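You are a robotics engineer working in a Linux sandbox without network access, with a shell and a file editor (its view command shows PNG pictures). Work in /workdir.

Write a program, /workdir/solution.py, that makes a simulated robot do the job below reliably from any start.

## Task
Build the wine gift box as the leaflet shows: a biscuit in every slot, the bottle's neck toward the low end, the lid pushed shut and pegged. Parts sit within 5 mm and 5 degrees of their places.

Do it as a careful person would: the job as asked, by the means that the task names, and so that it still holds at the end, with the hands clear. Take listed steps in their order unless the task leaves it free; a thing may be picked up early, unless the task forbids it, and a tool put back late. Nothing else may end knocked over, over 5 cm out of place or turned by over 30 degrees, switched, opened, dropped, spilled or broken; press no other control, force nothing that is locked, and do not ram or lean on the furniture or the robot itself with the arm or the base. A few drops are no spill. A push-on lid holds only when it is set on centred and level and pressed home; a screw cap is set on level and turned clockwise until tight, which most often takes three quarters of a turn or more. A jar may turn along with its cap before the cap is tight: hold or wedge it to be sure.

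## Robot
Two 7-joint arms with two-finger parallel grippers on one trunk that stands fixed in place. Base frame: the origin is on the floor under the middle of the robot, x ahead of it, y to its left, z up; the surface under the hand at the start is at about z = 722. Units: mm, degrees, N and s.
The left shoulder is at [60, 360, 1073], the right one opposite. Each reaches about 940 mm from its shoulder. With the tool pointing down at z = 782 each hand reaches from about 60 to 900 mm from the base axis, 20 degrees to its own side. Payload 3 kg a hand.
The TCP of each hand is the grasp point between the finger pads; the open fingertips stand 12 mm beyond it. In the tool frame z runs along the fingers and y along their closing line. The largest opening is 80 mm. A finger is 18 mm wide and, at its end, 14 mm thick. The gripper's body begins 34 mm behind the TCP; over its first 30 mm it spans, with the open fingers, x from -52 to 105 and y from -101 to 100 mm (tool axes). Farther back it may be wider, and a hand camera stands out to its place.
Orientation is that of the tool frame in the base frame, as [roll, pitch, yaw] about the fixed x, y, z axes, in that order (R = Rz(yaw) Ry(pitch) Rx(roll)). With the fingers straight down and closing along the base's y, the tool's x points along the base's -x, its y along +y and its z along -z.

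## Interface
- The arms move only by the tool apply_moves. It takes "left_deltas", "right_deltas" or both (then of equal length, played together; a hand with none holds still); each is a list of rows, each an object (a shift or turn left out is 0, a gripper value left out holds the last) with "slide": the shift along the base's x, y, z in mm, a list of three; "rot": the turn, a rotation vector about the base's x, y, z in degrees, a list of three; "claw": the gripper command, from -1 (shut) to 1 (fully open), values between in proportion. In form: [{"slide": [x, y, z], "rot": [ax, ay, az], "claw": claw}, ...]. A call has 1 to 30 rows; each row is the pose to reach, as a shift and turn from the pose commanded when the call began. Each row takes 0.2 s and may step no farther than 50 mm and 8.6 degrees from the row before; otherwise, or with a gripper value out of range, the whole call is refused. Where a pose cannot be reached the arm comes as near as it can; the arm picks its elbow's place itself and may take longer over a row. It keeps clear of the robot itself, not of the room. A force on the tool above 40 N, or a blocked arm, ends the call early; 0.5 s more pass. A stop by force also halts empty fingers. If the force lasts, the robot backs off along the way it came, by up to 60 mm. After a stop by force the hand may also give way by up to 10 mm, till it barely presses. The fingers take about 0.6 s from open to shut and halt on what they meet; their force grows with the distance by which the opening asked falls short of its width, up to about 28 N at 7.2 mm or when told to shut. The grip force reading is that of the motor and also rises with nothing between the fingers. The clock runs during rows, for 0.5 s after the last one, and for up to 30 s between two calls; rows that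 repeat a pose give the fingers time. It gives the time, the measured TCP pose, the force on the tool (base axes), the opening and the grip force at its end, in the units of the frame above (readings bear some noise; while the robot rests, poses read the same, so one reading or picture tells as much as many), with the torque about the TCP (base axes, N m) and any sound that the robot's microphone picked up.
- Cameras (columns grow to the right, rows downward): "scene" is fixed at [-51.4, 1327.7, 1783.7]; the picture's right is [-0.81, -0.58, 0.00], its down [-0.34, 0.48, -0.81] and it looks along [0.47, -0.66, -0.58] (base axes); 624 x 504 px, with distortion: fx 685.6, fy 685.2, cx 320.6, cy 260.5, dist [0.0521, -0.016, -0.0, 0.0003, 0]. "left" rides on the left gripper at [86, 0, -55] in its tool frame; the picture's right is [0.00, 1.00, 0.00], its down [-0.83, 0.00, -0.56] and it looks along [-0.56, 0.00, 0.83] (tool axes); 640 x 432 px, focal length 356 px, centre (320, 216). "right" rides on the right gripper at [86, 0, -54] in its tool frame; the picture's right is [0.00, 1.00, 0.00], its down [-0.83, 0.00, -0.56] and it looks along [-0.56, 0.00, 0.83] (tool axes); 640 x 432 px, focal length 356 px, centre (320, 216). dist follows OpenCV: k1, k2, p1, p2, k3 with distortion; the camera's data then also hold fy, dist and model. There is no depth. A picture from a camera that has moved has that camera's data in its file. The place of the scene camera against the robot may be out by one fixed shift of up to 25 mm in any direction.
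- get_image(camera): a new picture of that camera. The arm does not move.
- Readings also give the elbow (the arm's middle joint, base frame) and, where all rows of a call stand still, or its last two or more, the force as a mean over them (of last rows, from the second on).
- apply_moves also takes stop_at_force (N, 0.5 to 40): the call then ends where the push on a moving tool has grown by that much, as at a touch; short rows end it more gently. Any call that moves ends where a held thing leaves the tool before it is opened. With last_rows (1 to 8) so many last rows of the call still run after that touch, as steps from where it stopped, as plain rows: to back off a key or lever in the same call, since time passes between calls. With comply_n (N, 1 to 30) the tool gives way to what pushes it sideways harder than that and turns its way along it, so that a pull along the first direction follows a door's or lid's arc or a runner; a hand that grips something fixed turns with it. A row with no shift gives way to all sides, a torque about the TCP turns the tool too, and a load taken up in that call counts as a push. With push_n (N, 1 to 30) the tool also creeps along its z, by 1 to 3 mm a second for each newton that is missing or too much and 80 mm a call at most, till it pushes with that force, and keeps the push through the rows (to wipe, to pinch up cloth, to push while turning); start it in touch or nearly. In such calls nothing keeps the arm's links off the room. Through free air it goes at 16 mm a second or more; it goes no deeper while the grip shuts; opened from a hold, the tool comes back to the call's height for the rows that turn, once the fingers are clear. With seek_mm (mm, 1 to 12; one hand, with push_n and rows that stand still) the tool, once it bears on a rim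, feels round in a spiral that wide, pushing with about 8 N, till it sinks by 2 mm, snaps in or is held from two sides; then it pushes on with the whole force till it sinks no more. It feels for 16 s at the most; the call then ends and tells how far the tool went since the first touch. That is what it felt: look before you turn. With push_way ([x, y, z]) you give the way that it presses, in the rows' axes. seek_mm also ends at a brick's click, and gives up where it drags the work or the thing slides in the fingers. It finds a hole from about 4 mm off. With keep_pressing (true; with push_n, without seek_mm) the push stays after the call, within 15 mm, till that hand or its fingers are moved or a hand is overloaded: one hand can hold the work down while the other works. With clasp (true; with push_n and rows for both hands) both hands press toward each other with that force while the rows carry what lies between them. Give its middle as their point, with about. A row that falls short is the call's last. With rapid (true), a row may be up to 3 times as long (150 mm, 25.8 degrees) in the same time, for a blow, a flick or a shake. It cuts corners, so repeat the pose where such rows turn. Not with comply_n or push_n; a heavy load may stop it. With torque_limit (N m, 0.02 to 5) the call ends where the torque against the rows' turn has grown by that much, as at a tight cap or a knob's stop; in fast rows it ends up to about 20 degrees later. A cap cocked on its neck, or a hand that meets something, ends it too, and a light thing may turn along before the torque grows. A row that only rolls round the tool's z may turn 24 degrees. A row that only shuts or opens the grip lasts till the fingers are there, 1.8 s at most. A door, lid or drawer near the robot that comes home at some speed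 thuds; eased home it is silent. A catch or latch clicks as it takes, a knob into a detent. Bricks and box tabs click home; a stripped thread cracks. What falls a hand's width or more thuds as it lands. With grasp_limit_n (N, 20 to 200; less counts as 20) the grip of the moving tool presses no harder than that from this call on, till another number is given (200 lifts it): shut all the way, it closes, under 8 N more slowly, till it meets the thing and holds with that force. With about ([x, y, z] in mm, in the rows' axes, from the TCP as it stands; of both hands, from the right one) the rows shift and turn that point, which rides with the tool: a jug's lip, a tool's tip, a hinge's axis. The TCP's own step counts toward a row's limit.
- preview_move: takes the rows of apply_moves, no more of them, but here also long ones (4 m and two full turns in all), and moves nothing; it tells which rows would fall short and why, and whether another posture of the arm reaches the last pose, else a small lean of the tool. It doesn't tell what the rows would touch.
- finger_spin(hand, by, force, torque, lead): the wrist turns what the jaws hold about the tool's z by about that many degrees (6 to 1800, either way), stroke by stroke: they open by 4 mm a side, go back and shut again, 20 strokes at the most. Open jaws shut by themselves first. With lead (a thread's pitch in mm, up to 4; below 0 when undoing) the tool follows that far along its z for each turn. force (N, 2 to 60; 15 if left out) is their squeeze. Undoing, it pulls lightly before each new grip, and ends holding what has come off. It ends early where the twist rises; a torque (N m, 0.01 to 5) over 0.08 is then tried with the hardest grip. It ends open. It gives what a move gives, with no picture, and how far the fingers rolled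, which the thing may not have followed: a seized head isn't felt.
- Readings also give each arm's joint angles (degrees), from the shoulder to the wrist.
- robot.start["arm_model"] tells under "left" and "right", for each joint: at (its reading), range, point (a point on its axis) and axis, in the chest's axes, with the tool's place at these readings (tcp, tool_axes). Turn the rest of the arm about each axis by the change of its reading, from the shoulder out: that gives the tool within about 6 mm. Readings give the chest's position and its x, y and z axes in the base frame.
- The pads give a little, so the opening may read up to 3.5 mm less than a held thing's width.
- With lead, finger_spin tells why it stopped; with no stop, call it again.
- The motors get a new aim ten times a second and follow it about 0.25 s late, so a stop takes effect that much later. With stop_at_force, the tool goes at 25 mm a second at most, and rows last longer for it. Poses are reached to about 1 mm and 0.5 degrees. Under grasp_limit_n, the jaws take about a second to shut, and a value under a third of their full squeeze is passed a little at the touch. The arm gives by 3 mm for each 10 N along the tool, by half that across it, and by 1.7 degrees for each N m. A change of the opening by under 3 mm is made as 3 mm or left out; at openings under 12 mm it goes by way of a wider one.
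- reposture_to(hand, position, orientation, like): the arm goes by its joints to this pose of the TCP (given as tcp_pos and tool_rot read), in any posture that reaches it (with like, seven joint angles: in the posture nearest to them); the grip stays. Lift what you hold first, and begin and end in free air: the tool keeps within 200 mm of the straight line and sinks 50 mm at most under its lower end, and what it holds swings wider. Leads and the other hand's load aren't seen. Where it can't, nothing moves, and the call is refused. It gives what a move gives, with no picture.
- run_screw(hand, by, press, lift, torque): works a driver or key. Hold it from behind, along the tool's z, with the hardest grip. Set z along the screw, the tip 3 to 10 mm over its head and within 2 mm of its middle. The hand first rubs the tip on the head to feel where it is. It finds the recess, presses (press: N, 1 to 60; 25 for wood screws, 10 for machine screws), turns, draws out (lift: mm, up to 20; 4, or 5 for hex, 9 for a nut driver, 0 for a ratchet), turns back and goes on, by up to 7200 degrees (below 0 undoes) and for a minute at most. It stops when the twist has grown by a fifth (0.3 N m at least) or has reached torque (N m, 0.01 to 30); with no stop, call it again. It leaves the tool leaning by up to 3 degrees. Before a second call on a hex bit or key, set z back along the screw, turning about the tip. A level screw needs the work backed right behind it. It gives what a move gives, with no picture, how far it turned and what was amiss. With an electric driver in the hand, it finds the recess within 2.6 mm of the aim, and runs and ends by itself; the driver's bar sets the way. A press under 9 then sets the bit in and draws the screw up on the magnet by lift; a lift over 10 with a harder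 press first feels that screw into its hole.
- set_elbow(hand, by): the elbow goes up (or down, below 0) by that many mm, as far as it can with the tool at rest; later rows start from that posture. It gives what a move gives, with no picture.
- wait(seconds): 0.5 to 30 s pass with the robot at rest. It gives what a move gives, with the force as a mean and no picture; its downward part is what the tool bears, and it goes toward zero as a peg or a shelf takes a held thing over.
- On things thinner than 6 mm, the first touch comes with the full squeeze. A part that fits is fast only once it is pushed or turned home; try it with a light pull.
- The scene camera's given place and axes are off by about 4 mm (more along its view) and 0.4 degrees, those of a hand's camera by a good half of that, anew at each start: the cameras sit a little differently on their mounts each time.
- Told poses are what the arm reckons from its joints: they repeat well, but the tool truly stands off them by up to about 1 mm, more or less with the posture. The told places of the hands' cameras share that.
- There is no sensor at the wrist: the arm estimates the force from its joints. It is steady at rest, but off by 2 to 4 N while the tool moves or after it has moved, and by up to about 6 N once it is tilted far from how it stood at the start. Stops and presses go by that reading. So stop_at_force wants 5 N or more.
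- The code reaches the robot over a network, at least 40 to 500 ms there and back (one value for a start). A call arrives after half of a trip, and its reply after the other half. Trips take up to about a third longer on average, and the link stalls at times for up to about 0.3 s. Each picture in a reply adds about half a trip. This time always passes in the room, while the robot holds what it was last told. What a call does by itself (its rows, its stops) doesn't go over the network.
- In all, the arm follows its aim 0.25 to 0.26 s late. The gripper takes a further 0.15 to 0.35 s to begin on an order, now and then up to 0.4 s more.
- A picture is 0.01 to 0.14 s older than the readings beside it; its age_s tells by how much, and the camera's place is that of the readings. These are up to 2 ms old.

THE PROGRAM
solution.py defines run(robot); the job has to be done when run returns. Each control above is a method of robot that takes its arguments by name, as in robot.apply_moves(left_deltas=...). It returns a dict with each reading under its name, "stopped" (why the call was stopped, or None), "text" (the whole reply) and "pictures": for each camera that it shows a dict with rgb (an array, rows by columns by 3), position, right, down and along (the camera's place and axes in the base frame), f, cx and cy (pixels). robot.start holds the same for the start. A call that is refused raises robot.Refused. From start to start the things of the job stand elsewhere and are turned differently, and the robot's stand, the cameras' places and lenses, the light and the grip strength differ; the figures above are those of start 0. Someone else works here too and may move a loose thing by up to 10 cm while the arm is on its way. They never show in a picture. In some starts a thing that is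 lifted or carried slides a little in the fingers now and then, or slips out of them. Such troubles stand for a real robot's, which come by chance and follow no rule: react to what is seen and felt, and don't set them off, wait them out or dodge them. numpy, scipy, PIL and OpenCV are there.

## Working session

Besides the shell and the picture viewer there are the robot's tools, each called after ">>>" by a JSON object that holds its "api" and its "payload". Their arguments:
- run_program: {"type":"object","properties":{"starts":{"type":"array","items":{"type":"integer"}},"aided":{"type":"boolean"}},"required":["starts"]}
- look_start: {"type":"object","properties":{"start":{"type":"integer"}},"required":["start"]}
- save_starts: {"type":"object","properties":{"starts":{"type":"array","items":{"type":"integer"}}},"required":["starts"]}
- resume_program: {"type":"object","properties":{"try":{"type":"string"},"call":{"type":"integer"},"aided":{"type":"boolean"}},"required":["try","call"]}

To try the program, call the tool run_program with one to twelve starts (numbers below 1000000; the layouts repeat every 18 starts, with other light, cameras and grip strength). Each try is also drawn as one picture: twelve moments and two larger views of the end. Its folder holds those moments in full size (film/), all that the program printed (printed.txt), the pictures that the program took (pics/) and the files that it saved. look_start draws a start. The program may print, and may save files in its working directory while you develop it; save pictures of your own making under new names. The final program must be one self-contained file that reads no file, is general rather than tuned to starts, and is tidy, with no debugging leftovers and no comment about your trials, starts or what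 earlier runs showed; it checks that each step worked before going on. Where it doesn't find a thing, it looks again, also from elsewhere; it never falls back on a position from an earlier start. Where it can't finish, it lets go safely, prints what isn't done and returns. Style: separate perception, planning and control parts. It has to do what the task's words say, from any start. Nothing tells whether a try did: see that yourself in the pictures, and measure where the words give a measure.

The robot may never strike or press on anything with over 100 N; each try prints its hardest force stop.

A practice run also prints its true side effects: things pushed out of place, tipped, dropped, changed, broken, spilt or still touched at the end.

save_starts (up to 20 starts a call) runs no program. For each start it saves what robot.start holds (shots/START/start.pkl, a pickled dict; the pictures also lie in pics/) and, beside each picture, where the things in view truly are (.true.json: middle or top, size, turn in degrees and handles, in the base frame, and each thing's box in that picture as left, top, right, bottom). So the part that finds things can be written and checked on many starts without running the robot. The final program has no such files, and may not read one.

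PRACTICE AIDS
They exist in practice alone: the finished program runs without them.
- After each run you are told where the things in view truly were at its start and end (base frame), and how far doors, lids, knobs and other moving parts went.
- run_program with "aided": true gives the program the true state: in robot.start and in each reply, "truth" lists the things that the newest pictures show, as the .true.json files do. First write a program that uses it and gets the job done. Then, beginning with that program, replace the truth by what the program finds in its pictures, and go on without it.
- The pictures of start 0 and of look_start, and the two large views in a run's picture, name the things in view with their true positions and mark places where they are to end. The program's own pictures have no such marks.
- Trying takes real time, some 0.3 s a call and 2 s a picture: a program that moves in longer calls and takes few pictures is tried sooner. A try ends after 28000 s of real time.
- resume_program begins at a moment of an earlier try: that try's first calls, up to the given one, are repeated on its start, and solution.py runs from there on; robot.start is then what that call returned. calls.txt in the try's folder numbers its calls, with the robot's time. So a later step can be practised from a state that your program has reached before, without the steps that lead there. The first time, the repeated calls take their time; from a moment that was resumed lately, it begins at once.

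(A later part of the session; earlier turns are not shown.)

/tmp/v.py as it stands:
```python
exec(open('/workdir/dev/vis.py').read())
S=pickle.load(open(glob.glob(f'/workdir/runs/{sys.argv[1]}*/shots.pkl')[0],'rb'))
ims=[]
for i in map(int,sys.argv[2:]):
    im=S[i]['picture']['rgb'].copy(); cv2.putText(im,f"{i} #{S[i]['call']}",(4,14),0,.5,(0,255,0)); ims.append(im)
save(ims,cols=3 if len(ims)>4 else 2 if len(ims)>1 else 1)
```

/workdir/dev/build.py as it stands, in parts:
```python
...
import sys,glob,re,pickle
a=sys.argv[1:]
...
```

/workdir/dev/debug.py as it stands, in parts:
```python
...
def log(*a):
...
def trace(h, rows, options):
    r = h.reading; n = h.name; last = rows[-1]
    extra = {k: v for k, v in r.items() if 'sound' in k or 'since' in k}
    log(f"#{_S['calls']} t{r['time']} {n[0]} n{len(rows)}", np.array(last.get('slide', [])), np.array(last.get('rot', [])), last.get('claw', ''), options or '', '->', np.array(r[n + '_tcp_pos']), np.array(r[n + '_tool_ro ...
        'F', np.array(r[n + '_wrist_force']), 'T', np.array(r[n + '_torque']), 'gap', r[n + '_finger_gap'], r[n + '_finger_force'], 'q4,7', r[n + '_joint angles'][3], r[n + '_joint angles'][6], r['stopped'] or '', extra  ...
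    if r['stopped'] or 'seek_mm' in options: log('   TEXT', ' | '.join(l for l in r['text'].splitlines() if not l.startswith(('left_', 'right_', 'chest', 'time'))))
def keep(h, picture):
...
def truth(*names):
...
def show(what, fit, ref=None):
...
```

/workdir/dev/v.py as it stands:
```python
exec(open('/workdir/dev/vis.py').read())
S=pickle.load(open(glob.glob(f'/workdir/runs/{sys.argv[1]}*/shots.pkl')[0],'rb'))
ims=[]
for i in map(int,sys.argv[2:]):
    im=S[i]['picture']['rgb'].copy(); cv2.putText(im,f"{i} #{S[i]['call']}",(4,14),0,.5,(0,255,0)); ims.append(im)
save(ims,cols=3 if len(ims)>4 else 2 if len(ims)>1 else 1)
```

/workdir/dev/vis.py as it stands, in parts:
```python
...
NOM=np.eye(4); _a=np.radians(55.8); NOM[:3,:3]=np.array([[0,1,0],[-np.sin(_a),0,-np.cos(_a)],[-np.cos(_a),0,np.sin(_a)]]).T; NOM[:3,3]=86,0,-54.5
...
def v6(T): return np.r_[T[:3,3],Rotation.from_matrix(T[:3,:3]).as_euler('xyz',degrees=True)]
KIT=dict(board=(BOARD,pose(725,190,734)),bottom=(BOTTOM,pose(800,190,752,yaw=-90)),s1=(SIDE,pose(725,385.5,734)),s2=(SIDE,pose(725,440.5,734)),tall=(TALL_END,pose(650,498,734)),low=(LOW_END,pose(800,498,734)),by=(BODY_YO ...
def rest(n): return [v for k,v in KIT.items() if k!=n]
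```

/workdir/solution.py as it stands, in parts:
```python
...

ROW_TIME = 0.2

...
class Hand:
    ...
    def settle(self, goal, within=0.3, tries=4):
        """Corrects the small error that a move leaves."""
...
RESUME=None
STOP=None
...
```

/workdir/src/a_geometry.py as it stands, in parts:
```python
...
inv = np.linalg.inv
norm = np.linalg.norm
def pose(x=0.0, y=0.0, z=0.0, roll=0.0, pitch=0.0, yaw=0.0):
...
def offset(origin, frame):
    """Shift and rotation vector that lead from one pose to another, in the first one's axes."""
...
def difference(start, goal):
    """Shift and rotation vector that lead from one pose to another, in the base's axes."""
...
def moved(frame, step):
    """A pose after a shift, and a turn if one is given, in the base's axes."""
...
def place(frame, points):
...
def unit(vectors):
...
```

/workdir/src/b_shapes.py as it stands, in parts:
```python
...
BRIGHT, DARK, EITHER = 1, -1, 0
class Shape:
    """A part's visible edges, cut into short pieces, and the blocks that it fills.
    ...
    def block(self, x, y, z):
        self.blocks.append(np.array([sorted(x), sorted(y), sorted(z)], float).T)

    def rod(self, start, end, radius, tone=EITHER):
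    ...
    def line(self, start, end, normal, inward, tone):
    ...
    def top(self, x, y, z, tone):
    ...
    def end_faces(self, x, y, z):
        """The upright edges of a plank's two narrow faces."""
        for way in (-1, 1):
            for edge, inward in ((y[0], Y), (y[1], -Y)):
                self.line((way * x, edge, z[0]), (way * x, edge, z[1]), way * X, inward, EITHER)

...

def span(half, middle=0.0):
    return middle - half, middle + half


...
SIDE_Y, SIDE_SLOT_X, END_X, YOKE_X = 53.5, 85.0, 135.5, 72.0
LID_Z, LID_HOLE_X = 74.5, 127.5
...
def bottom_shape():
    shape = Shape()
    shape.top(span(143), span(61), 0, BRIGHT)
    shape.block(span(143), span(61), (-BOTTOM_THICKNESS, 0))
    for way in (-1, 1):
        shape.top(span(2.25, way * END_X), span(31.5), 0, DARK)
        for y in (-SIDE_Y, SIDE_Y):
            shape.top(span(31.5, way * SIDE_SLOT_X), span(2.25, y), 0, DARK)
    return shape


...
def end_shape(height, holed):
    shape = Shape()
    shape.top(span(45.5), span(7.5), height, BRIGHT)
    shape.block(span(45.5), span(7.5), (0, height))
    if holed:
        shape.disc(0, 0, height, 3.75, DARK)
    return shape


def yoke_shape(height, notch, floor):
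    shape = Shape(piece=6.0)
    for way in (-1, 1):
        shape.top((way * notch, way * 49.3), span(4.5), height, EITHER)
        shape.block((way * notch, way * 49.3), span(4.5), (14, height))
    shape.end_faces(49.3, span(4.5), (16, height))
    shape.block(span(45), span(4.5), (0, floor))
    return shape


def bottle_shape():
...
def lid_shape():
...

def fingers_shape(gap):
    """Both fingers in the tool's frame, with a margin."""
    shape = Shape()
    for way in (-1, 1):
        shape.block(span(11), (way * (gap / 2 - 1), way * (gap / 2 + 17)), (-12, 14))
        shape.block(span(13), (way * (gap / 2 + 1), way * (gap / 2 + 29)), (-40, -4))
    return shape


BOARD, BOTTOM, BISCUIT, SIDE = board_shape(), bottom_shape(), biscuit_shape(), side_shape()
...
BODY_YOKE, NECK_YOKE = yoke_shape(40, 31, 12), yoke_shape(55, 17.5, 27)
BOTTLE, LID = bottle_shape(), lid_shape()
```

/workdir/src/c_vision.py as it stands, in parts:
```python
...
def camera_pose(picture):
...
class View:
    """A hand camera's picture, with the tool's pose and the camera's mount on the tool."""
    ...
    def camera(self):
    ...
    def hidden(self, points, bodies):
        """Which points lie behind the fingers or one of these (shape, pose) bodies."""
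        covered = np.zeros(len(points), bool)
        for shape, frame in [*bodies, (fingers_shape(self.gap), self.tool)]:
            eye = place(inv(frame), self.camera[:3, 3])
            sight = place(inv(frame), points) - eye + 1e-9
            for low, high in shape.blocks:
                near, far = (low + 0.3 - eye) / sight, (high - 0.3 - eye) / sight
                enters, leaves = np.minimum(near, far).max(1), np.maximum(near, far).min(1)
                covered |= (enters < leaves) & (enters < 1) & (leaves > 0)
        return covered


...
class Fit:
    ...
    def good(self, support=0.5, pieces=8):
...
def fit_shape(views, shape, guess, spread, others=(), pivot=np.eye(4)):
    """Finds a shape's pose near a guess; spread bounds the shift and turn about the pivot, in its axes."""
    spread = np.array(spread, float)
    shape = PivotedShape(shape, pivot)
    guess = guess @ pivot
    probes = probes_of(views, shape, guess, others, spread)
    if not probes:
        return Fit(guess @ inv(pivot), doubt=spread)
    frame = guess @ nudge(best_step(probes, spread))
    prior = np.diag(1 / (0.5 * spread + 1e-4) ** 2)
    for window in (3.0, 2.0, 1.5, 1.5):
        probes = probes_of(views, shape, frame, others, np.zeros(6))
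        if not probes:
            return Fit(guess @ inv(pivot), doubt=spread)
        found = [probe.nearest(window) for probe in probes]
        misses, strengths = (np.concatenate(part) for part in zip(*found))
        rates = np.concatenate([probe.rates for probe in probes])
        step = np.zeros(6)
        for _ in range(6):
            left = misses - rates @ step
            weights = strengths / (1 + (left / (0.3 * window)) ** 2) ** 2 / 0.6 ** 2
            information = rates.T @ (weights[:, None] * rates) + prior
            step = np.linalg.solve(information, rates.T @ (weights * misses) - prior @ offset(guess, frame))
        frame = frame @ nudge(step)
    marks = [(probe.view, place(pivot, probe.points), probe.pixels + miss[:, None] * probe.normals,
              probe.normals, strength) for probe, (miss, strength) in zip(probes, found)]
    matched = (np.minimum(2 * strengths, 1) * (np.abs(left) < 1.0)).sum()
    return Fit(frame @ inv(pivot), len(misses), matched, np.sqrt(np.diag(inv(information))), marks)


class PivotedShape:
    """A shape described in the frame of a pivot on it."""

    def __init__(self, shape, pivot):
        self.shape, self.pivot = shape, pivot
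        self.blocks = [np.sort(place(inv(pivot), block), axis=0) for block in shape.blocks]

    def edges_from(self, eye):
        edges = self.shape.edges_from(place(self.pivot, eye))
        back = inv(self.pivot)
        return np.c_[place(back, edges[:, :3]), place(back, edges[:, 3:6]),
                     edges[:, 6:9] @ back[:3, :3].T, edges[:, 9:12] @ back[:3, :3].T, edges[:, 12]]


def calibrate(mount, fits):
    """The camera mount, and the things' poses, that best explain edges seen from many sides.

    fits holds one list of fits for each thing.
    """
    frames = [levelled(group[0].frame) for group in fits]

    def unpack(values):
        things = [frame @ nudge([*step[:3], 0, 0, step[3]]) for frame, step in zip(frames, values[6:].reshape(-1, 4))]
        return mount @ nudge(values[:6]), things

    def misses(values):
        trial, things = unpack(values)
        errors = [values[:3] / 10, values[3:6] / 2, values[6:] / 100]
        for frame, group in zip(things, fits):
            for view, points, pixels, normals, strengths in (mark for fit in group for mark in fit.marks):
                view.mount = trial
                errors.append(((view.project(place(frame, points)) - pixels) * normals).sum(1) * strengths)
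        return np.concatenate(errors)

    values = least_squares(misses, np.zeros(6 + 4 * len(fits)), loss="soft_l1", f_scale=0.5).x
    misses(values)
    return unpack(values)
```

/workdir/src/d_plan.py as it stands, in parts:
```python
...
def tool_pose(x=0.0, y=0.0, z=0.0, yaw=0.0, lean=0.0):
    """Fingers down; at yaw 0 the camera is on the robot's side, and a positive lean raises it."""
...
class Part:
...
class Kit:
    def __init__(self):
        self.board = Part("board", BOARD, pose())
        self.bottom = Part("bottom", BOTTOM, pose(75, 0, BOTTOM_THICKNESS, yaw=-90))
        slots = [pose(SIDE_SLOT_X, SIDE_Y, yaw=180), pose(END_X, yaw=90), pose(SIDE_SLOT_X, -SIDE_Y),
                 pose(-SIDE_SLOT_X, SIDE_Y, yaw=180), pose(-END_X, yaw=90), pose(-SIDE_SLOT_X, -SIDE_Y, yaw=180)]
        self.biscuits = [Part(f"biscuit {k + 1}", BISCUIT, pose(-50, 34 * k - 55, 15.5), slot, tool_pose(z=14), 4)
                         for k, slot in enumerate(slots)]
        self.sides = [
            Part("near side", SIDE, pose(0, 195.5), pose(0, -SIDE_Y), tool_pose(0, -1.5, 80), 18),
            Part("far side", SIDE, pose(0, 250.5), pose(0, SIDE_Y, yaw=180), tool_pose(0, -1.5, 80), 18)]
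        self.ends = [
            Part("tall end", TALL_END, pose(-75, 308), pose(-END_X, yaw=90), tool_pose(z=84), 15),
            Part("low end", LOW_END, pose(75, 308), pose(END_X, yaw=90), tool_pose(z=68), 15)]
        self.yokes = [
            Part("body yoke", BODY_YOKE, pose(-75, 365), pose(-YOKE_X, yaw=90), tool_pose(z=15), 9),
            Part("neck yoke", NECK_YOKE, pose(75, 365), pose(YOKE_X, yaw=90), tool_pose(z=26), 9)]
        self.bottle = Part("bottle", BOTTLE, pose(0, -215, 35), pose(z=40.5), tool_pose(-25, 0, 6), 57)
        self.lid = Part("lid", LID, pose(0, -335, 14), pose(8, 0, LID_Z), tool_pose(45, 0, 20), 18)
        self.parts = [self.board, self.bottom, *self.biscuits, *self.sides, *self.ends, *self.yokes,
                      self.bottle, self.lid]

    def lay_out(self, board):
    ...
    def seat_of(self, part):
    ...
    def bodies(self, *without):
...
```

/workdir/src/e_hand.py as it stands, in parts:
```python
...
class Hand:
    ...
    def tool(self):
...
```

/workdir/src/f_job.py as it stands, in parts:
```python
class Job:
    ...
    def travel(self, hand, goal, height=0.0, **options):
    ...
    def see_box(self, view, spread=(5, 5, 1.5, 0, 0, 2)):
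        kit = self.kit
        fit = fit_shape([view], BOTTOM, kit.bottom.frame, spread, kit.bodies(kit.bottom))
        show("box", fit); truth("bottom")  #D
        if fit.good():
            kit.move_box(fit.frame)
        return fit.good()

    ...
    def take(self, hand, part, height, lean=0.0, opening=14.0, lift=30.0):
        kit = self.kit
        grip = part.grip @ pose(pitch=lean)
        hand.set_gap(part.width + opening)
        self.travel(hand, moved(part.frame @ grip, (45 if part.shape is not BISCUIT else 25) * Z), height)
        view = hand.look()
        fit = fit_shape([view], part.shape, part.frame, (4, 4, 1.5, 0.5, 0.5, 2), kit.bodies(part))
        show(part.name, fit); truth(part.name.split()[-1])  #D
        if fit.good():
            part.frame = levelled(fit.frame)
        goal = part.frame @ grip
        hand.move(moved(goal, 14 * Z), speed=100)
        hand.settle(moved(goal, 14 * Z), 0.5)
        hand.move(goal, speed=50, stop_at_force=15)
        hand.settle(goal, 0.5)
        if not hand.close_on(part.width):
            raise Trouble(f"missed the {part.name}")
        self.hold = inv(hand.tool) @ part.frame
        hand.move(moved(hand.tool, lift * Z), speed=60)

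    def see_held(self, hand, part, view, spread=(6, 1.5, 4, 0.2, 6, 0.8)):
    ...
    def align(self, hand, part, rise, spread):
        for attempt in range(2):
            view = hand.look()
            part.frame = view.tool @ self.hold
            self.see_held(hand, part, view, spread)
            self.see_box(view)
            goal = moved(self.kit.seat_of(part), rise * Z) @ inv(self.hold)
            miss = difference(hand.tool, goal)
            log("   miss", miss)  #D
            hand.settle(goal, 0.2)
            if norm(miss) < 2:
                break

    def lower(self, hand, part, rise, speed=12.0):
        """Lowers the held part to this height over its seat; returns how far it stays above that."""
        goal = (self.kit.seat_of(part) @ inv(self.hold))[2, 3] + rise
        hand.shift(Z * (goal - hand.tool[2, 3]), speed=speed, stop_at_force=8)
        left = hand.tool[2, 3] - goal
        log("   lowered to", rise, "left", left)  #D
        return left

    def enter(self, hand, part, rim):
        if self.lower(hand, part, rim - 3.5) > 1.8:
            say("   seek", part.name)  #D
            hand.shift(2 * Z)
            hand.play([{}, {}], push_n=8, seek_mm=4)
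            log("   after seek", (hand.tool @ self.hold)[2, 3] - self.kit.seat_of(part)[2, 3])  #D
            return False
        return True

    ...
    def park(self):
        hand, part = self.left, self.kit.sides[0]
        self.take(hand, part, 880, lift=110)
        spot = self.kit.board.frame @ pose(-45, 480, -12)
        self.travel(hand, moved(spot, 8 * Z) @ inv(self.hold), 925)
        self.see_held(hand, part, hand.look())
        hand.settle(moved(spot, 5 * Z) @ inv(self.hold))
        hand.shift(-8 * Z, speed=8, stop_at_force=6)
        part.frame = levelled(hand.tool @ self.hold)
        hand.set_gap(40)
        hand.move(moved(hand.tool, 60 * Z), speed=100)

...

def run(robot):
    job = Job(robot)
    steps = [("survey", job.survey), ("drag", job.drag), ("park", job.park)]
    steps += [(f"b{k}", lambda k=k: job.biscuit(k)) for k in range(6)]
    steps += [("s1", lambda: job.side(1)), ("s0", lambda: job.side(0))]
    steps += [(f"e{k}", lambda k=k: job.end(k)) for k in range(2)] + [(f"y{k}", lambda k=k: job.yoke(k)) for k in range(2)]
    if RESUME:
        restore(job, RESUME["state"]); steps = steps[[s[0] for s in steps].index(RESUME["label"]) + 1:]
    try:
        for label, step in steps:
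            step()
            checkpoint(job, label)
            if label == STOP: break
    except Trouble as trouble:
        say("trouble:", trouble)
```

```bash
cd /workdir
cat >> dev/vis.py <<'EOF'
def views(run):
    S=pickle.load(open(glob.glob(f'/workdir/runs/{run}*/shots.pkl')[0],'rb'))
    return [View(s['picture'],s['tool'],s['mount'],s['gap']) for s in S],S
def checks(run): return {c['label']:c for c in pickle.load(open(glob.glob(f'/workdir/runs/{run}*/checks.pkl')[0],'rb'))}
EOF
cat > /tmp/t4.py <<'EOF'
exec(open('/workdir/dev/vis.py').read())
V,S=views('007')
for i in list(range(0,7))+[11,12,13,14,15,16,30,31,34,35,38,39,42,43,47,48,51,52]:
    v=V[i]; C=camera_pose(S[i]['picture']); print(i,v.tool[:3,3],difference(v.tool@NOM,C))
for mode in (0,1):
    W=V[:7]
    if mode:
        for v,s in zip(W,S): v.tool=camera_pose(s['picture'])@inv(NOM)
    mount=NOM; B=KIT['bottom'][1]
    for it,sp in enumerate([(8,8,4,0.5,.5,2),(2,2,2,.3,.3,.5)]):
        for v in W: v.mount=mount
        F=[fit_shape([v],BOTTOM,B,sp,rest('bottom')) for v in W]
        mount,(B,)=calibrate(mount,[[f for f in F if f.good()]])
    print('mount',offset(NOM,mount),'B',v6(B))
    for v in W:
        f=fit_shape([v],BOTTOM,B,(2,2,2,.05,.05,1),rest('bottom')); print(offset(B,f.frame))
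EOF
python3 /tmp/t4.py
```

```text
0 [759.6 189.9 901.9] [ 0.91 -0.5   0.04 -0.   -0.03  0.09]
1 [760.8 190.1 832.2] [ 0.81 -0.45  0.1  -0.01  0.01  0.08]
2 [769.8 180.1 862.2] [ 1.14 -0.89 -0.5  -0.   -0.04  0.06]
3 [780.1 159.8 862.4] [ 1.54 -1.36 -0.55 -0.04  0.06  0.1 ]
4 [769.4 209.7 861.4] [ 1.29 -0.14 -0.25 -0.06 -0.01  0.08]
5 [780.4 220.1 861.9] [ 1.42  0.05 -0.1  -0.04  0.01  0.03]
6 [760.4 200.4 891.9] [ 1.81 -0.49 -0.1  -0.03  0.01  0.03]
11 [674.5 134.4 788.7] [ 0.51 -0.5   0.17 -0.02 -0.05  0.08]
12 [830.3 103.5 783.7] [ 1.3  -1.44  0.05  0.   -0.01  0.01]
13 [831.  104.7 797.2] [ 1.27 -1.29 -0.14  0.02 -0.03  0.09]
14 [674.4 168.2 789.9] [ 0.99 -0.51 -0.2  -0.07  0.    0.07]
15 [776.1  54.1 784. ] [ 1.   -0.56 -0.5  -0.04  0.05  0.05]
16 [776.2  53.6 797.1] [ 0.9  -0.81 -0.1   0.    0.02  0.05]
30 [832.4 188.1 851. ] [ 1.26 -0.92 -0.25  0.04 -0.02  0.02]
31 [831.9 189.1 848.9] [ 1.06 -1.49 -0.7   0.04  0.07  0.  ]
34 [722.8 189.7 851.5] [ 1.31 -0.3  -0.35 -0.06  0.02  0.08]
35 [722.7 189.8 848.8] [ 1.41 -0.2  -0.55 -0.06  0.02  0.08]
38 [778.3 325.1 932.6] [ 0.59 -1.   -0.45 -0.05 -0.02  0.09]
39 [778.1 323.7 852.6] [ 0.79 -0.8  -0.45 -0.06 -0.03  0.07]
42 [774.9  54.2 917.7] [ 0.9  -0.75  0.05  0.02 -0.01  0.  ]
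43 [773.7  54.2 915.8] [ 0.6  -0.48 -0.15  0.   -0.02  0.  ]
47 [778.1 260.9 865.3] [ 0.79 -0.5  -0.15 -0.03 -0.02  0.01]
48 [777.1 261.4 863.9] [ 0.9  -0.53 -0.4  -0.03 -0.    0.08]
51 [777.  117.7 874.5] [ 1.   -0.41 -0.5  -0.01 -0.02  0.03]
52 [774.4 117.5 872.9] [ 1.07 -0.71  0.05  0.02 -0.01  0.01]
mount [ 0.01  3.99 -2.02  0.01  0.1   0.24] B [799.71 189.31 753.6    0.     0.   -90.13]
[ 0.01 -0.03 -0.15  0.    0.   -0.04]
[-0.06  0.16 -0.26  0.    0.   -0.04]
[-0.04 -0.18  0.35  0.    0.    0.  ]
[-0.31 -0.    0.27 -0.    0.   -0.  ]
[ 0.15 -0.25  0.31  0.    0.   -0.04]
[-0.18  0.16 -0.04  0.    0.    0.06]
[ 0.03 -0.08 -0.1  -0.   -0.    0.06]
mount [ 0.2   4.02 -1.54 -0.01 -0.01  0.26] B [801.06 188.6  753.09   0.     0.   -90.12]
[ 0.05 -0.08  0.05  0.    0.   -0.01]
[-0.1  -0.09 -0.02  0.   -0.   -0.01]
[-0.06 -0.03  0.22  0.   -0.   -0.  ]
[ 0.11  0.01 -0.18  0.    0.    0.01]
[ 0.08 -0.04  0.22  0.   -0.   -0.01]
[-0.12  0.03  0.05 -0.    0.    0.01]
[-0.04 -0.06 -0.05 -0.   -0.    0.02]
```

```bash
cd /workdir/src; python3 - <<'EOF'
import re
def sub(f,a,b,n=1):
    s=open(f).read(); assert s.count(a)>=1,(f,a); open(f,'w').write(s.replace(a,b) if n==0 else s.replace(a,b,n))
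# shapes: groups
sub('b_shapes.py','''        self.blocks.append(np.array([sorted(x), sorted(y), sorted(z)], float).T)''','''        self.blocks.append((np.eye(4), *np.array([sorted(x), sorted(y), sorted(z)], float).T))''')
sub('b_shapes.py','''def span(half''','''class Group:
    """Several posed shapes taken as one, in the frame of a given origin."""

    def __init__(self, bodies, origin):
        self.members = [(shape, inv(origin) @ frame) for shape, frame in bodies]
        self.blocks = [(frame @ own, low, high) for shape, frame in self.members for own, low, high in shape.blocks]

    def edges_from(self, eye):
        rows = []
        for shape, frame in self.members:
            edges, turn = shape.edges_from(place(inv(frame), eye)), frame[:3, :3].T
            rows.append(np.c_[place(frame, edges[:, :3]), place(frame, edges[:, 3:6]),
                              edges[:, 6:9] @ turn, edges[:, 9:12] @ turn, edges[:, 12]])
        return np.concatenate(rows)


def span(half''')
sub('b_shapes.py','''        """The upright edges of a plank's two narrow faces."""
        for way in (-1, 1):
''','''        """The upright and lower edges of a plank's two narrow faces."""
        for way in (-1, 1):
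            self.line((way * x, y[0], z[0]), (way * x, y[1], z[0]), way * X, Z, EITHER)
''')
sub('b_shapes.py','''    shape.block(span(45.5), span(7.5), (0, height))
''','''    shape.block(span(45.5), span(7.5), (0, height))
    shape.end_faces(45.5, span(7.5), (0, height))
''')
sub('b_shapes.py','''    shape = Shape()
    shape.top(span(45.5)''','''    shape = Shape(piece=7.0)
    shape.top(span(45.5)''')
sub('b_shapes.py','span(4.5), (16, height))','span(4.5), (14, height))')
sub('b_shapes.py','''def fingers_shape''','''def peg_shape():
    shape = Shape(piece=4.0)
    shape.rod((0, 0, 17), (0, 0, 31), 8)
    shape.rod((0, 0, 1), (0, 0, 14), 3)
    shape.block(span(5.5), span(5.5), (15, 33))
    return shape


def fingers_shape''')
sub('b_shapes.py','BOTTLE, LID = bottle_shape(), lid_shape()','BOTTLE, LID, PEG = bottle_shape(), lid_shape(), peg_shape()')
sub('c_vision.py','''            eye = place(inv(frame), self.camera[:3, 3])
            sight = place(inv(frame), points) - eye + 1e-9
            for low, high in shape.blocks:
''','''            for own, low, high in shape.blocks:
                back = inv(frame @ own)
                eye = place(back, self.camera[:3, 3])
                sight = place(back, points) - eye + 1e-9
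''')
sub('c_vision.py','shape = PivotedShape(shape, pivot)','shape = Group([(shape, np.eye(4))], pivot)')
s=open('c_vision.py').read(); s=s[:s.index('class PivotedShape')]+s[s.index('def calibrate'):]; open('c_vision.py','w').write(s)
sub('d_plan.py','''        self.parts = [self.board, self.bottom, *self.biscuits, *self.sides, *self.ends, *self.yokes,
                      self.bottle, self.lid]''','''        self.peg = Part("peg", PEG, pose(-159, -42), pose(END_X, 0, LID_Z - 9), tool_pose(z=27), 16)
        self.parts = [self.board, self.bottom, *self.biscuits, *self.sides, *self.ends, *self.yokes,
                      self.bottle, self.lid, self.peg]''')
EOF
cat > e_hand.py <<'EOF'
# ======================================================================================
# Control: one hand
# ======================================================================================

ROW_TIME = 0.2


class Trouble(Exception):
    """A step did not go as planned."""


class Blocked(Trouble):
    """The hand met something, or could not reach its goal."""


class Dropped(Trouble):
    """The held part left the fingers."""


class Hand:
    """Moves one hand. Its pose, tool, is the commanded one, which is steadier than the readings."""

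    def __init__(self, robot, name):
        self.robot, self.name = robot, name
        self.reading = robot.start
        self.tool = self.measured
        self.mount = inv(self.tool) @ camera_pose(robot.start["pictures"][name])
        self.held_width = None

    @property
    def measured(self):
        return pose(*self.reading[self.name + "_tcp_pos"], *self.reading[self.name + "_tool_rot"])

    @property
    def gap(self):
        return self.reading[self.name + "_finger_gap"]

    @property
    def force(self):
        return np.array(self.reading[self.name + "_wrist_force"], float)

    def play(self, frames, claw=None, **options):
        """Runs one call through these poses; returns whether something stopped it."""
        steps = [difference(self.tool, frame) for frame in frames]
        rows = [{"slide": step[:3].tolist(), "rot": step[3:].tolist()} for step in steps]
        if claw is not None:
            rows[0]["claw"] = claw
        self.reading = self.robot.apply_moves(**{self.name + "_deltas": rows}, **options)
        stopped = self.reading["stopped"]
        way = unit(steps[-1][:3])
        if not stopped and norm(difference(frames[-1], self.measured)[:3]) < 8:
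            self.tool = frames[-1]
        elif stopped and "row's line" in stopped and norm(steps[-1][3:]) < 0.5:
            self.tool = moved(self.tool, way * (difference(self.tool, self.measured)[:3] @ way))
        else:
            self.tool = self.measured
        trace(self, rows, options)  #D
        if self.held_width is not None and self.gap < min(0.6 * self.held_width, self.held_width - 1.5):
            self.held_width = None
            raise Dropped("the part slipped out of the fingers")
        return bool(stopped)

    def follow(self, goals, speed=200.0, turn=40.0, rest=0, **options):
        """Moves through the poses on straight lines; returns whether something stopped the hand."""
        path = [self.tool]
        for goal in goals:
            start = path[-1]
            step = difference(start, goal)
            count = int(np.ceil(max(norm(step[:3]) / speed, norm(step[3:]) / turn, 1e-3) / ROW_TIME))
            paces = np.r_[0.3, 0.7, np.ones(count - 2), 0.7, 0.3] if count > 2 else np.ones(count)
            path += [moved(start, share * step) for share in np.cumsum(paces) / paces.sum()]
        path += path[-1:] * rest
        for first in range(1, len(path), 30):
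            frames = path[first:first + 30]
            if self.play(frames, **options) or self.tool is not frames[-1]:
                return True
        return False

    def move(self, *goals, **options):
        """Moves through free air."""
        if self.follow(goals, **options):
            raise Blocked(f"the {self.name} hand was stopped: {self.reading['stopped'] or 'out of reach'}")
        lag = difference(self.tool, self.measured)
        self.tool = moved(self.tool, lag - np.clip(lag, -LAG_NOISE, LAG_NOISE))

    def shift(self, step, **options):
        return self.follow([moved(self.tool, step)], **options)

    def set_gap(self, gap, **options):
        self.held_width = None
        self.play([self.tool], claw=float(np.clip(gap / 40 - 1, -1, 1)), **options)

    def close_on(self, width):
        """Shuts the fingers; returns whether they hold something of this width."""
        self.set_gap(0)
        self.play([self.tool] * 2)
        if -3.6 <= self.gap - width <= 1.5 and self.gap > 0.45 * width:
            self.held_width = self.gap
        return self.held_width is not None

    def look(self):
        picture = self.robot.get_image(camera=self.name)["pictures"][self.name]
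        keep(self, picture)  #D
        return View(picture, self.tool, self.mount, self.gap)


EOF
sed -i 's/^ROW_TIME = 0.2/ROW_TIME = 0.2\nLAG_NOISE = np.array([0.8, 0.8, 1.2, 0.2, 0.2, 0.2])/' e_hand.py
python3 - <<'EOF'
s=open('f_job.py').read()
def sub(a,b):
    global s
    assert a in s,a; s=s.replace(a,b)
s=s.replace("        hand.settle(moved(goal, 14 * Z), 0.5)\n","").replace("        hand.settle(goal, 0.5)\n","")
sub("hand.settle(moved(spot, 5 * Z) @ inv(self.hold))","hand.move(moved(spot, 5 * Z) @ inv(self.hold))")
sub("hand.settle(goal, 0.2)","hand.move(goal, speed=30, rest=1)")
sub("fit = fit_shape([view], BOTTOM, kit.bottom.frame, spread, kit.bodies(kit.bottom))\n        show(\"box\", fit)","members = [kit.bottom] + [part for part in kit.sides + kit.ends if part.seated]\n        box = Group([(part.shape, part.frame) for part in members], kit.bottom.frame)\n        fit = fit_shape([view], box, kit.bottom.frame, spread, kit.bodies(*members))\n        show(\"box\", fit)")
sub("left = hand.tool[2, 3] - goal","left = hand.measured[2, 3] - goal")
sub('''            hand.shift(2 * Z)
            hand.play([{}, {}], push_n=8, seek_mm=4)
            log("   after seek", (hand.tool @ self.hold)[2, 3] - self.kit.seat_of(part)[2, 3])  #D
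            return False''','''            raise Trouble("rim")''')
sub('''def run(robot):''','''    def tune(self, hand, part, poses):
        kit = self.kit
        views = []
        for x, y, z, yaw, lean in poses:
            self.travel(hand, moved(tool_pose(x, y, z, yaw, lean), part.frame[:3, 3]))
            views.append(hand.look())
        for spread in [(8, 8, 4, 0.5, 0.5, 2), (2, 2, 2, 0.3, 0.3, 0.5)]:
            fits = [fit_shape([view], part.shape, part.frame, spread, kit.bodies(part)) for view in views]
            hand.mount, (part.frame,) = calibrate(hand.mount, [[fit for fit in fits if fit.good()]])
        for fit in fits: show("cal", fit, part.frame)  #D
        log(v6(part.frame), v6(hand.mount))  #D

    def bottle(self):
        hand, part = self.left, self.kit.bottle
        hand.set_gap(80)
        self.travel(hand, moved(part.frame @ part.grip, 90 * Z), 900)
        self.travel(hand, moved(part.frame @ part.grip, 90 * Z - 60 * X), 0); hand.look()
        self.take(hand, part, 0, opening=23, lift=130)
        hand.reading = hand.robot.wait(seconds=1); log(hand.reading["text"])
        self.travel(hand, moved(self.kit.seat_of(part), 85 * Z) @ inv(self.hold), 905, turn=20, speed=120)
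        self.align(hand, part, 82, (6, 1.5, 4, 0.2, 6, 0.8))
        self.lower(hand, part, 40, speed=20)
        hand.look()
        for rise in (36, 33, 31, 29):
            self.lower(hand, part, rise)
        hand.look()
        self.lower(hand, part, 31)
        hand.set_gap(60); log(hand.reading["text"])
        part.frame, part.seated = self.kit.seat_of(part), True
        hand.move(moved(hand.tool, 70 * Z), speed=60, rest=2)
        hand.look(); truth("bottle", "side", "yoke", "end")

    def lid(self):
        kit, hand, part = self.kit, self.right, self.kit.lid
        self.travel(self.left, kit.bottom.frame @ tool_pose(-100, 0, 200, 90))
        self.tune(hand, part, [(-30, 0, 200, 0, 25), (20, 0, 130, 0, 0), (20, 0, 130, 0, -20), (30, 10, 160, 50, 0), (30, 0, 170, -45, 10), (30, -20, 170, -90, 10), (-30, 0, 170, -180, 0)])
        self.take(hand, part, 0, opening=20, lift=70)
        self.travel(hand, kit.seat_of(part) @ pose(285, 0, 0) @ inv(self.hold), 850, turn=20, speed=100)
        self.see_held(hand, part, hand.look(), (3, 1.5, 2, 0.5, 1.5, 0.8))
        for out in (279, 277):
            views = []
            self.left.set_gap(0)
            self.travel(self.left, kit.bottom.frame @ tool_pose(100, 0, 135, 90)); views.append(self.left.look())
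            self.left.set_gap(80)
            self.travel(self.left, kit.bottom.frame @ tool_pose(110, 0, 120, 0)); views.append(self.left.look())
            self.see_box(views[1])
            fit = fit_shape(views, LID, hand.tool @ self.hold, (4, 4, 4, 1, 1, 1), kit.bodies(part), pivot=pose(-135, 0, 6))
            show("lid", fit, hand.tool @ self.hold); show("lid in box", fit, kit.seat_of(part)); truth("lid")
            self.hold = inv(hand.tool) @ fit.frame
            hand.move(kit.seat_of(part) @ pose(out, 0, 0.75) @ inv(self.hold), speed=20, rest=1)
            part.frame = hand.tool @ self.hold

    def slide(self):
        kit, hand, part = self.kit, self.right, self.kit.lid
        self.hold = inv(hand.tool) @ part.frame
        axis = -kit.bottom.frame[:3, 0]
        for step in (4, 4, 6):
            hand.shift(step * axis, speed=8, stop_at_force=6); self.left.look()
        self.travel(self.left, kit.bottom.frame @ tool_pose(-60, 0, 150, 0))
        hand.shift(100 * axis, speed=20, stop_at_force=8)
        part.frame = hand.tool @ self.hold
        self.left.look(); truth("lid", "side", "end")


def run(robot):''')
sub("\n\n\n    def tune","\n\n    def tune")
sub('''    if RESUME:
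''','''    steps += [("bottle", job.bottle), ("lid", job.lid), ("slide", job.slide)]
    if RESUME:
        job.kit.lay_out(pose(725, 190, 734))
''')
open('f_job.py','w').write(s)
EOF
cd ..; sed -i "s/'->', np.array(r\[n + '_tcp_pos'\]), /'->', np.array(r[n + '_tcp_pos']), 'lag', difference(h.tool, h.measured)[:3].round(1), /; s/np.array(last.get('rot', \[\])), last.get('claw', '')/np.array(last.get('rot', [])), rows[0].get('claw', '')/" dev/debug.py; python3 dev/build.py resume 007 e1 stop slide
```

```text
resume 007_start3 call 277
989 lines
```

>>> {"api": "resume_program", "payload": {"try": "007_start3", "call": 277, "aided": true}}

```text
start 3: the program ran to its end; ended at 512 s after 45 calls; force stops 0; side effects: gb side0 is still touched; picture: runs/009_start3/film.png
truly, at the start (base frame, mm): beech biscuit middle [675.0, 305.0, 749.0], turned 0.0 degrees; beech biscuit middle [675.0, 271.0, 749.0], turned 0.0 degrees; beech biscuit middle [675.0, 237.0, 749.0], turned 0.0 degrees; beech biscuit middle [675.0, 203.0, 749.0], turned 0.0 degrees; beech biscuit middle [675.0, 169.0, 749.0], turned 0.0 degrees; beech biscuit middle [675.0, 135.0, 749.0], turned 0.0 degrees; trimmed box side middle [725.0, 384.0, 779.0], turned 0.0 degrees; trimmed box side middle [725.0, 439.0, 779.0], turned 0.0 degrees; tall box end middle [650.0, 498.0, 779.0], turned 0.0 degrees; low box end middle [800.0, 498.0, 771.0], turned 0.0 degrees; walnut body yoke middle [650.0, 555.0, 754.0], turned 0.0 degrees; walnut neck yoke middle [800.0, 555.0, 761.0], turned 0.0 degrees; small wine bottle middle [725.0, -25.0, 769.0], turned 0.0 degrees; thin pine lid middle [725.0, -145.0, 759.0], turned 0.0 degrees; red lid peg middle [566.0, 148.0, 750.0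], turned -95.0 degrees; gift box parts board middle [725.0, 190.0, 743.0], turned -90.0 degrees
truly, at the end (base frame, mm): trimmed box side middle [723.0, 190.0, 798.0], turned -91.0 degrees; trimmed box side middle [838.0, 189.0, 797.0], turned 89.0 degrees; tall box end middle [780.0, 325.0, 797.0], turned -1.0 degrees; low box end middle [777.0, 54.0, 789.0], turned -1.0 degrees; walnut body yoke middle [778.0, 262.0, 780.0], turned 0.0 degrees; walnut neck yoke middle [777.0, 117.0, 780.0], turned -1.0 degrees; small wine bottle middle [725.0, -25.0, 769.0], turned 0.0 degrees; thin pine lid middle [725.0, -145.0, 759.0], turned 0.0 degrees; red lid peg middle [566.0, 148.0, 750.0], turned -95.0 degrees; gift box parts board middle [725.0, 190.0, 743.0], turned -90.0 degrees; slotted box bottom middle [778.0, 190.0, 743.0], turned -91.0 degrees; gift box leaflet middle [1044.0, 207.0, 855.0], turned -102.0 degrees
== y0 at call 297 t=469.2 real 371
== y1 at call 314 t=500.3 real 400
trouble: the left hand was stopped: out of reach
real 409 calls 322 pictures 9
```

```bash
cd /workdir; cat > dev/l.sh <<'EOF'
#!/bin/bash
# l.sh RUN [from-pattern] : compact log
f=$(ls -d /workdir/runs/$1*/ | head -1)log.txt
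sed -e 's/stopped in row \([0-9]*\).*as was asked.*/STOP\1/' -e 's/T \[[^]]*\] //' -e "s/{'stop_at_force': \([0-9]*\)}/saf\1/" -e 's/\[0\. 0\. 0\.\]//' -e 's/  */ /g' $f | grep -v -e TEXT | cut -c1-${2:-200}
EOF
chmod +x dev/l.sh; dev/l.sh 009 | grep -v -e "picture" | tail -75; python3 dev/v.py 009 1 3 4 6 7 8
```

```text
#279 t438.1 l n1 [0. 0. 0.] -0.42500000000000004 -> [774.1 54.2 880.9] lag [-0.1 -0.1 0. ] [-179.9 3. 178.9] F [-0.8 0.8 -1.1] gap 21.9 0.1 q4,7 65.5 25.5 
#280 t443.4 l n23 [-123.46 500.34 -85.82] [0.13 3. 0.95] -> [650.7 554.5 795.5] lag [-0. -0.1 0.4] [-179.9 0.1 179.8] F [-0.8 0. 0.3] gap 21.9 0.0 q4,7 110.3 -18.9 
 fit body yoke [650.03 554.44 735.33 0. -0.01 -0.15] doubt [0.36 0.17 0.31 0.23 0.21 0.1 ] 23/30
 truth walnut body yoke [650.0, 555.0, 754.0] 0.0 0
 truth walnut neck yoke [800.0, 555.0, 761.0] 0.0 0
#282 t445.0 l n2 [ -0.71 -0.2 -30.75] [-0. -0. 0.] -> [649.8 554.6 764.8] lag [-0.2 0.2 0.5] [-179.9 0.1 179.9] F [ 0.5 -0.2 0.6] gap 21.9 0.0 q4,7 109.3 -19.0 
#283 t446.3 l n2 [ 0. 0. -14.] [-0. -0. -0.] saf15 -> [649.6 554.4 750.7] lag [-0.4 -0. 0.4] [-179.9 0.1 179.9] F [-0.3 -0.4 1. ] gap 21.9 0.1 q4,7 108.7 -19.0 
#284 t447.7 l n1 [0. 0. 0.] -1.0 -> [649.8 554.5 750.5] lag [-0.2 0.1 0.2] [-179.9 0.1 179.9] F [-0.4 -0.2 0.9] gap 8.4 20.1 q4,7 108.7 -19.0 
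#285 t448.8 l n2 [0. 0. 0.] -> [649.8 554.5 750.5] lag [-0.2 0.1 0.2] [-179.9 0.1 179.9] F [-0.3 -0.4 0.9] gap 8.4 19.9 q4,7 108.7 -19.0 
#286 t451.0 l n7 [ 0. 0. 60.] -> [649.6 554.4 809.7] lag [-0.4 -0. -0.6] [-179.9 0.1 179.8] F [-0.5 0.4 -0.8] gap 8.4 20.3 q4,7 111.0 -18.9 
#287 t455.3 l n18 [ 127.94 -293.15 54.34] [-0. -0. -0.69] -> [777.7 261.3 864.5] lag [-0.3 0. -0.2] [-180. 0.2 179. ] F [-0.7 0.4 -2.6] gap 8.4 20.2 q4,7 82.8 8.7 
 held [-1.88 0.13 0.74 -0. -0.19 -0.02] [0.4 0.29 0.33 0.1 0.44 0.34] 15/20
 fit box [777.12 188.9 753.9 0. -0. -90.73] doubt [0.09 0.1 0.1 0. 0. 0.05] 68/96
 truth slotted box bottom [778.0, 190.0, 743.0] -91.0 0
 miss [-1.83 -0.5 -1.03 0. 0.19 0.09]
#289 t457.0 l n2 [-1.83 -0.5 -1.03] [0. 0.19 0.09] -> [775.8 260.3 863.6] lag [-0.3 -0.5 -0. ] [180. -0.3 179. ] F [-0.5 0.8 -1.5] gap 8.4 19.7 q4,7 82.9 8.7 
 held [-0.22 0. 0.07 0. -0.1 -0.03] [0.33 0.28 0.24 0.09 0.36 0.35] 15/20
 fit box [777.72 189.58 753.62 0. -0. -90.56] doubt [0.11 0.09 0.12 0. 0. 0.04] 63/98
 truth slotted box bottom [778.0, 190.0, 743.0] -91.0 0
 miss [ 0.18 0.67 -0.2 0.01 0.1 0.2 ]
#291 t458.7 l n2 [ 0.18 0.67 -0.2 ] [0.01 0.1 0.2 ] -> [775.9 261.4 863.5] lag [-0.4 -0.1 0.1] [-180. -0.3 179.5] F [ 0. 0.3 -1.5] gap 8.4 19.7 q4,7 82.9 9.1 
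#292 t460.6 l n6 [ 0. 0. -7.5] saf8 -> [775.8 261.5 855.6] lag [-0.5 0. -0.3] [-180. -0.3 179.5] F [-0.6 0.1 -0.9] gap 8.4 20.0 q4,7 82.9 9.1 
 lowered to 86.5 left -0.34163895150868484
#293 t463.0 l n8 [ 0. 0. -14.] saf8 -> [775.8 261.5 843.2] lag [-0.5 0. 1.3] [180. -0.4 179.5] F [-0.3 0.5 2.6] gap 8.6 20.2 q4,7 82.5 9.1 
 lowered to 72.5 left 1.258361048491338
#294 t465.3 l n8 [ 0. 0. -29.5] saf8 -> [776. 261.4 812.3] lag [-0.3 -0.1 -0.1] [-180. -0.2 179.5] F [-1. 0.1 -0.9] gap 8.4 20.4 q4,7 82.1 9.2 
 lowered to 43.0 left -0.14163895150875305
#295 t466.7 l n1 [0. 0. 0.] -0.525 -> [775.9 261.4 812.3] lag [-0.4 -0.1 -0.1] [-180. -0.2 179.5] F [-1.2 0. -1. ] gap 19.4 0.1 q4,7 82.1 9.2 
#296 t469.2 l n9 [ 0. 0. 80.] -> [776.1 261.5 892.4] lag [-0.2 0. -0. ] [-180. -0.2 179.5] F [0.4 1.7 1.1] gap 19.4 0.1 q4,7 82.7 8.9 
 fit box [777.45 189. 753.93 0. -0. -91.05] doubt [0.09 0.09 0.11 0. 0. 0.06] 65/120
 truth slotted box bottom [778.0, 190.0, 743.0] -91.0 0
 fit seated body yoke [ 5.08 1.2 2.27 -0.21 1.12 0.23] doubt [1.07 0.69 1.65 0.94 0.84 0.37] 4/9
 truth walnut body yoke [775.0, 262.0, 805.0] -1.0 3
 truth walnut neck yoke [800.0, 555.0, 761.0] 0.0 0
>> == y0 at call 297 t=469.2 real 371
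#298 t471.2 l n1 [0. 0. 0.] -0.42500000000000004 -> [776. 261.5 892.3] lag [-0.3 0. -0.1] [-180. -0.3 179.5] F [0.4 1.7 1.1] gap 23.4 0.0 q4,7 82.7 8.9 
#299 t475.6 l n18 [ 24.41 292.76 -86.36] [-0.01 -0.29 0.45] -> [800.6 554.5 805.6] lag [-0.1 0.3 -0.5] [-179.9 0.2 179.9] F [-0.8 0.2 -0.5] gap 23.4 0.1 q4,7 65.1 -14.8 
 fit neck yoke [801.15 554.19 735.3 0.05 0.12 -0.2 ] doubt [0.23 0.18 0.22 0.19 0.16 0.09] 34/44
 truth walnut body yoke [775.0, 262.0, 805.0] -1.0 3
 truth walnut neck yoke [800.0, 555.0, 761.0] 0.0 0
#301 t477.1 l n2 [ 0.42 -0.04 -30.78] [-0. -0. -0.04] -> [800.5 554.4 775.1] lag [-0.7 0.2 -0.2] [-179.9 0.2 179.9] F [-1. 2.1 -1.4] gap 23.4 0.0 q4,7 63.3 -14.8 
#302 t478.4 l n2 [ 0. 0. -14.] saf15 -> [801.1 554.5 761.2] lag [-0.1 0.3 -0.1] [-179.9 0.2 179.9] F [-2. 2.2 -1.7] gap 23.4 0.0 q4,7 62.0 -14.8 
#303 t479.8 l n1 [0. 0. 0.] -1.0 -> [801.1 554.5 761. ] lag [-0.1 0.3 -0.3] [-179.9 0.2 179.9] F [-1.9 2.2 -1.6] gap 8.7 19.6 q4,7 62.0 -14.8 
#304 t480.9 l n2 [0. 0. 0.] -> [801.1 554.5 761.1] lag [-0.1 0.3 -0.2] [-179.9 0.2 179.9] F [-1.8 2.3 -1.7] gap 8.7 19.5 q4,7 62.0 -14.8 
#305 t483.1 l n7 [ 0. 0. 60.] -> [800.8 554.2 820.8] lag [-0.4 0. -0.5] [-179.9 0.2 179.9] F [-2.1 0.5 0.1] gap 8.7 20.2 q4,7 65.6 -14.7 
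#306 t487.4 l n18 [ -25.02 -437.18 54.63] [-0. -0. -0.85] -> [775.6 117. 875.4] lag [-0.5 -0. -0.5] [-180. 0.2 178.9] F [-0.9 0.8 -0.1] gap 8.7 20.2 q4,7 70.9 19.4 
 held [-0.86 -0.28 0.15 -0.03 0.09 0.08] [0.16 0.16 0.37 0.09 0.25 0.19] 23/26
 fit box [777.3 189.23 754.48 0. -0. -90.63] doubt [0.09 0.09 0.1 0. 0. 0.04] 68/116
 truth slotted box bottom [778.0, 190.0, 743.0] -91.0 0
 miss [-0.48 0.52 -1.3 -0.03 -0.09 0.5 ]
#308 t489.1 l n2 [-0.48 0.52 -1.3 ] [-0.03 -0.09 0.5 ] -> [775.8 116.8 874.5] lag [ 0.1 -0.7 -0.1] [180. 0.2 179.4] F [-0.9 0.5 0.2] gap 8.7 20.1 q4,7 70.9 19.9 
#309 t491.1 l n6 [ 0. 0. -7.5] saf8 -> [776.1 117.2 867. ] lag [ 0.4 -0.3 -0.1] [180. 0.2 179.3] F [-0.9 0.8 -1. ] gap 8.7 20.3 q4,7 70.9 19.9 
 lowered to 86.5 left -0.13368851217467181
#310 t493.4 l n8 [ 0. 0. -14.] saf8 -> [775.3 117.2 852.7] lag [-0.4 -0.3 -0.4] [180. 0.2 179.3] F [-0.8 0.5 0. ] gap 8.7 19.7 q4,7 71.0 19.9 
 lowered to 72.5 left -0.43368851217462634
#311 t496.4 l n11 [ 0. 0. -40.5] saf8 -> [775.6 117.3 812.5] lag [-0.1 -0.2 -0.1] [180. 0.2 179.3] F [-0.7 1.9 -0.4] gap 8.7 19.9 q4,7 70.0 20.0 
 lowered to 32.0 left -0.13368851217467181
#312 t497.7 l n1 [0. 0. 0.] -0.525 -> [775.5 117.3 812.4] lag [-0.2 -0.2 -0.2] [180. 0.2 179.3] F [-0.8 1.7 -0.3] gap 18.8 0.1 q4,7 70.0 20.0 
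#313 t500.3 l n9 [ 0. 0. 80.] -> [775. 117.8 892.5] lag [-0.7 0.3 -0.1] [180. 0.2 179.3] F [-1.4 -0.2 0. ] gap 18.8 0.1 q4,7 71.0 19.8 
 fit box [777.39 189.17 754.48 0. -0. -90.77] doubt [0.09 0.07 0.13 0. 0. 0.04] 88/130
 truth slotted box bottom [778.0, 190.0, 743.0] -91.0 0
 fit seated neck yoke [ 0.45 -0.63 -0.17 0.13 0.15 -0.17] doubt [1.19 0.86 1.25 0.89 0.63 0.2 ] 20/22
 truth walnut body yoke [778.0, 263.0, 779.0] 0.0 2
 truth walnut neck yoke [777.0, 118.0, 780.0] -1.0 1
>> == y1 at call 314 t=500.3 real 400
#315 t502.3 l n1 [0. 0. 0.] 1.0 -> [775. 117.8 892.3] lag [-0.7 0.3 -0.3] [180. 0.2 179.3] F [-1.3 -0.2 0.1] gap 79.8 0.0 q4,7 71.0 19.8 
#316 t505.3 l n11 [ -76.51 -143.02 -26.55] [0.03 0.09 0.39] -> [698.5 -25.7 865.6] lag [-0.7 -0.2 -0.5] [ 180. 0.3 -180. ] F [ 0.1 0.3 -0.3] gap 79.8 0.2 q4,7 74.9 34.3 
#317 t506.8 l n4 [-60. 0. 0.] [-0. 0.1 0. ] -> [638.6 -25.7 866.2] lag [-0.6 -0.2 0.1] [-179.9 0.1 179.9] F [ 0.5 -1.6 0. ] gap 79.8 0.0 q4,7 91.9 37.2 
#319 t508.2 l n1 [0. 0. 0.] 1.0 -> [638.7 -25.7 866.2] lag [-0.5 -0.2 0.1] [-179.9 0.1 179.9] F [ 0.7 -1.3 0. ] gap 79.8 0.1 q4,7 91.9 37.2 
#320 t510.1 l n6 [ 60. 0. -45.] [-0. 0. 0.] -> [698.8 -25.5 820.7] lag [-0.4 -0. -0.4] [-179.9 0.1 179.9] F [0.8 0.7 0.3] gap 79.8 0.0 q4,7 74.1 34.1 
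 fit bottle [728.43 -25.64 769.26 0. 0.26 0.16] doubt [0.24 0.11 0.26 0.25 0.15 0.09] 23/51
 truth small wine bottle [725.0, -25.0, 769.0] 0.0 0
#322 t511.7 l n2 [ 0. 0. -31.] -> [701.7 -24.8 805. ] lag [0. 0. 0.] [ 177.9 1.5 -179.4] F [-4. 4.6 24.3] gap 79.8 0.1 q4,7 72.3 36.2 
>> trouble: the left hand was stopped: out of reach
```

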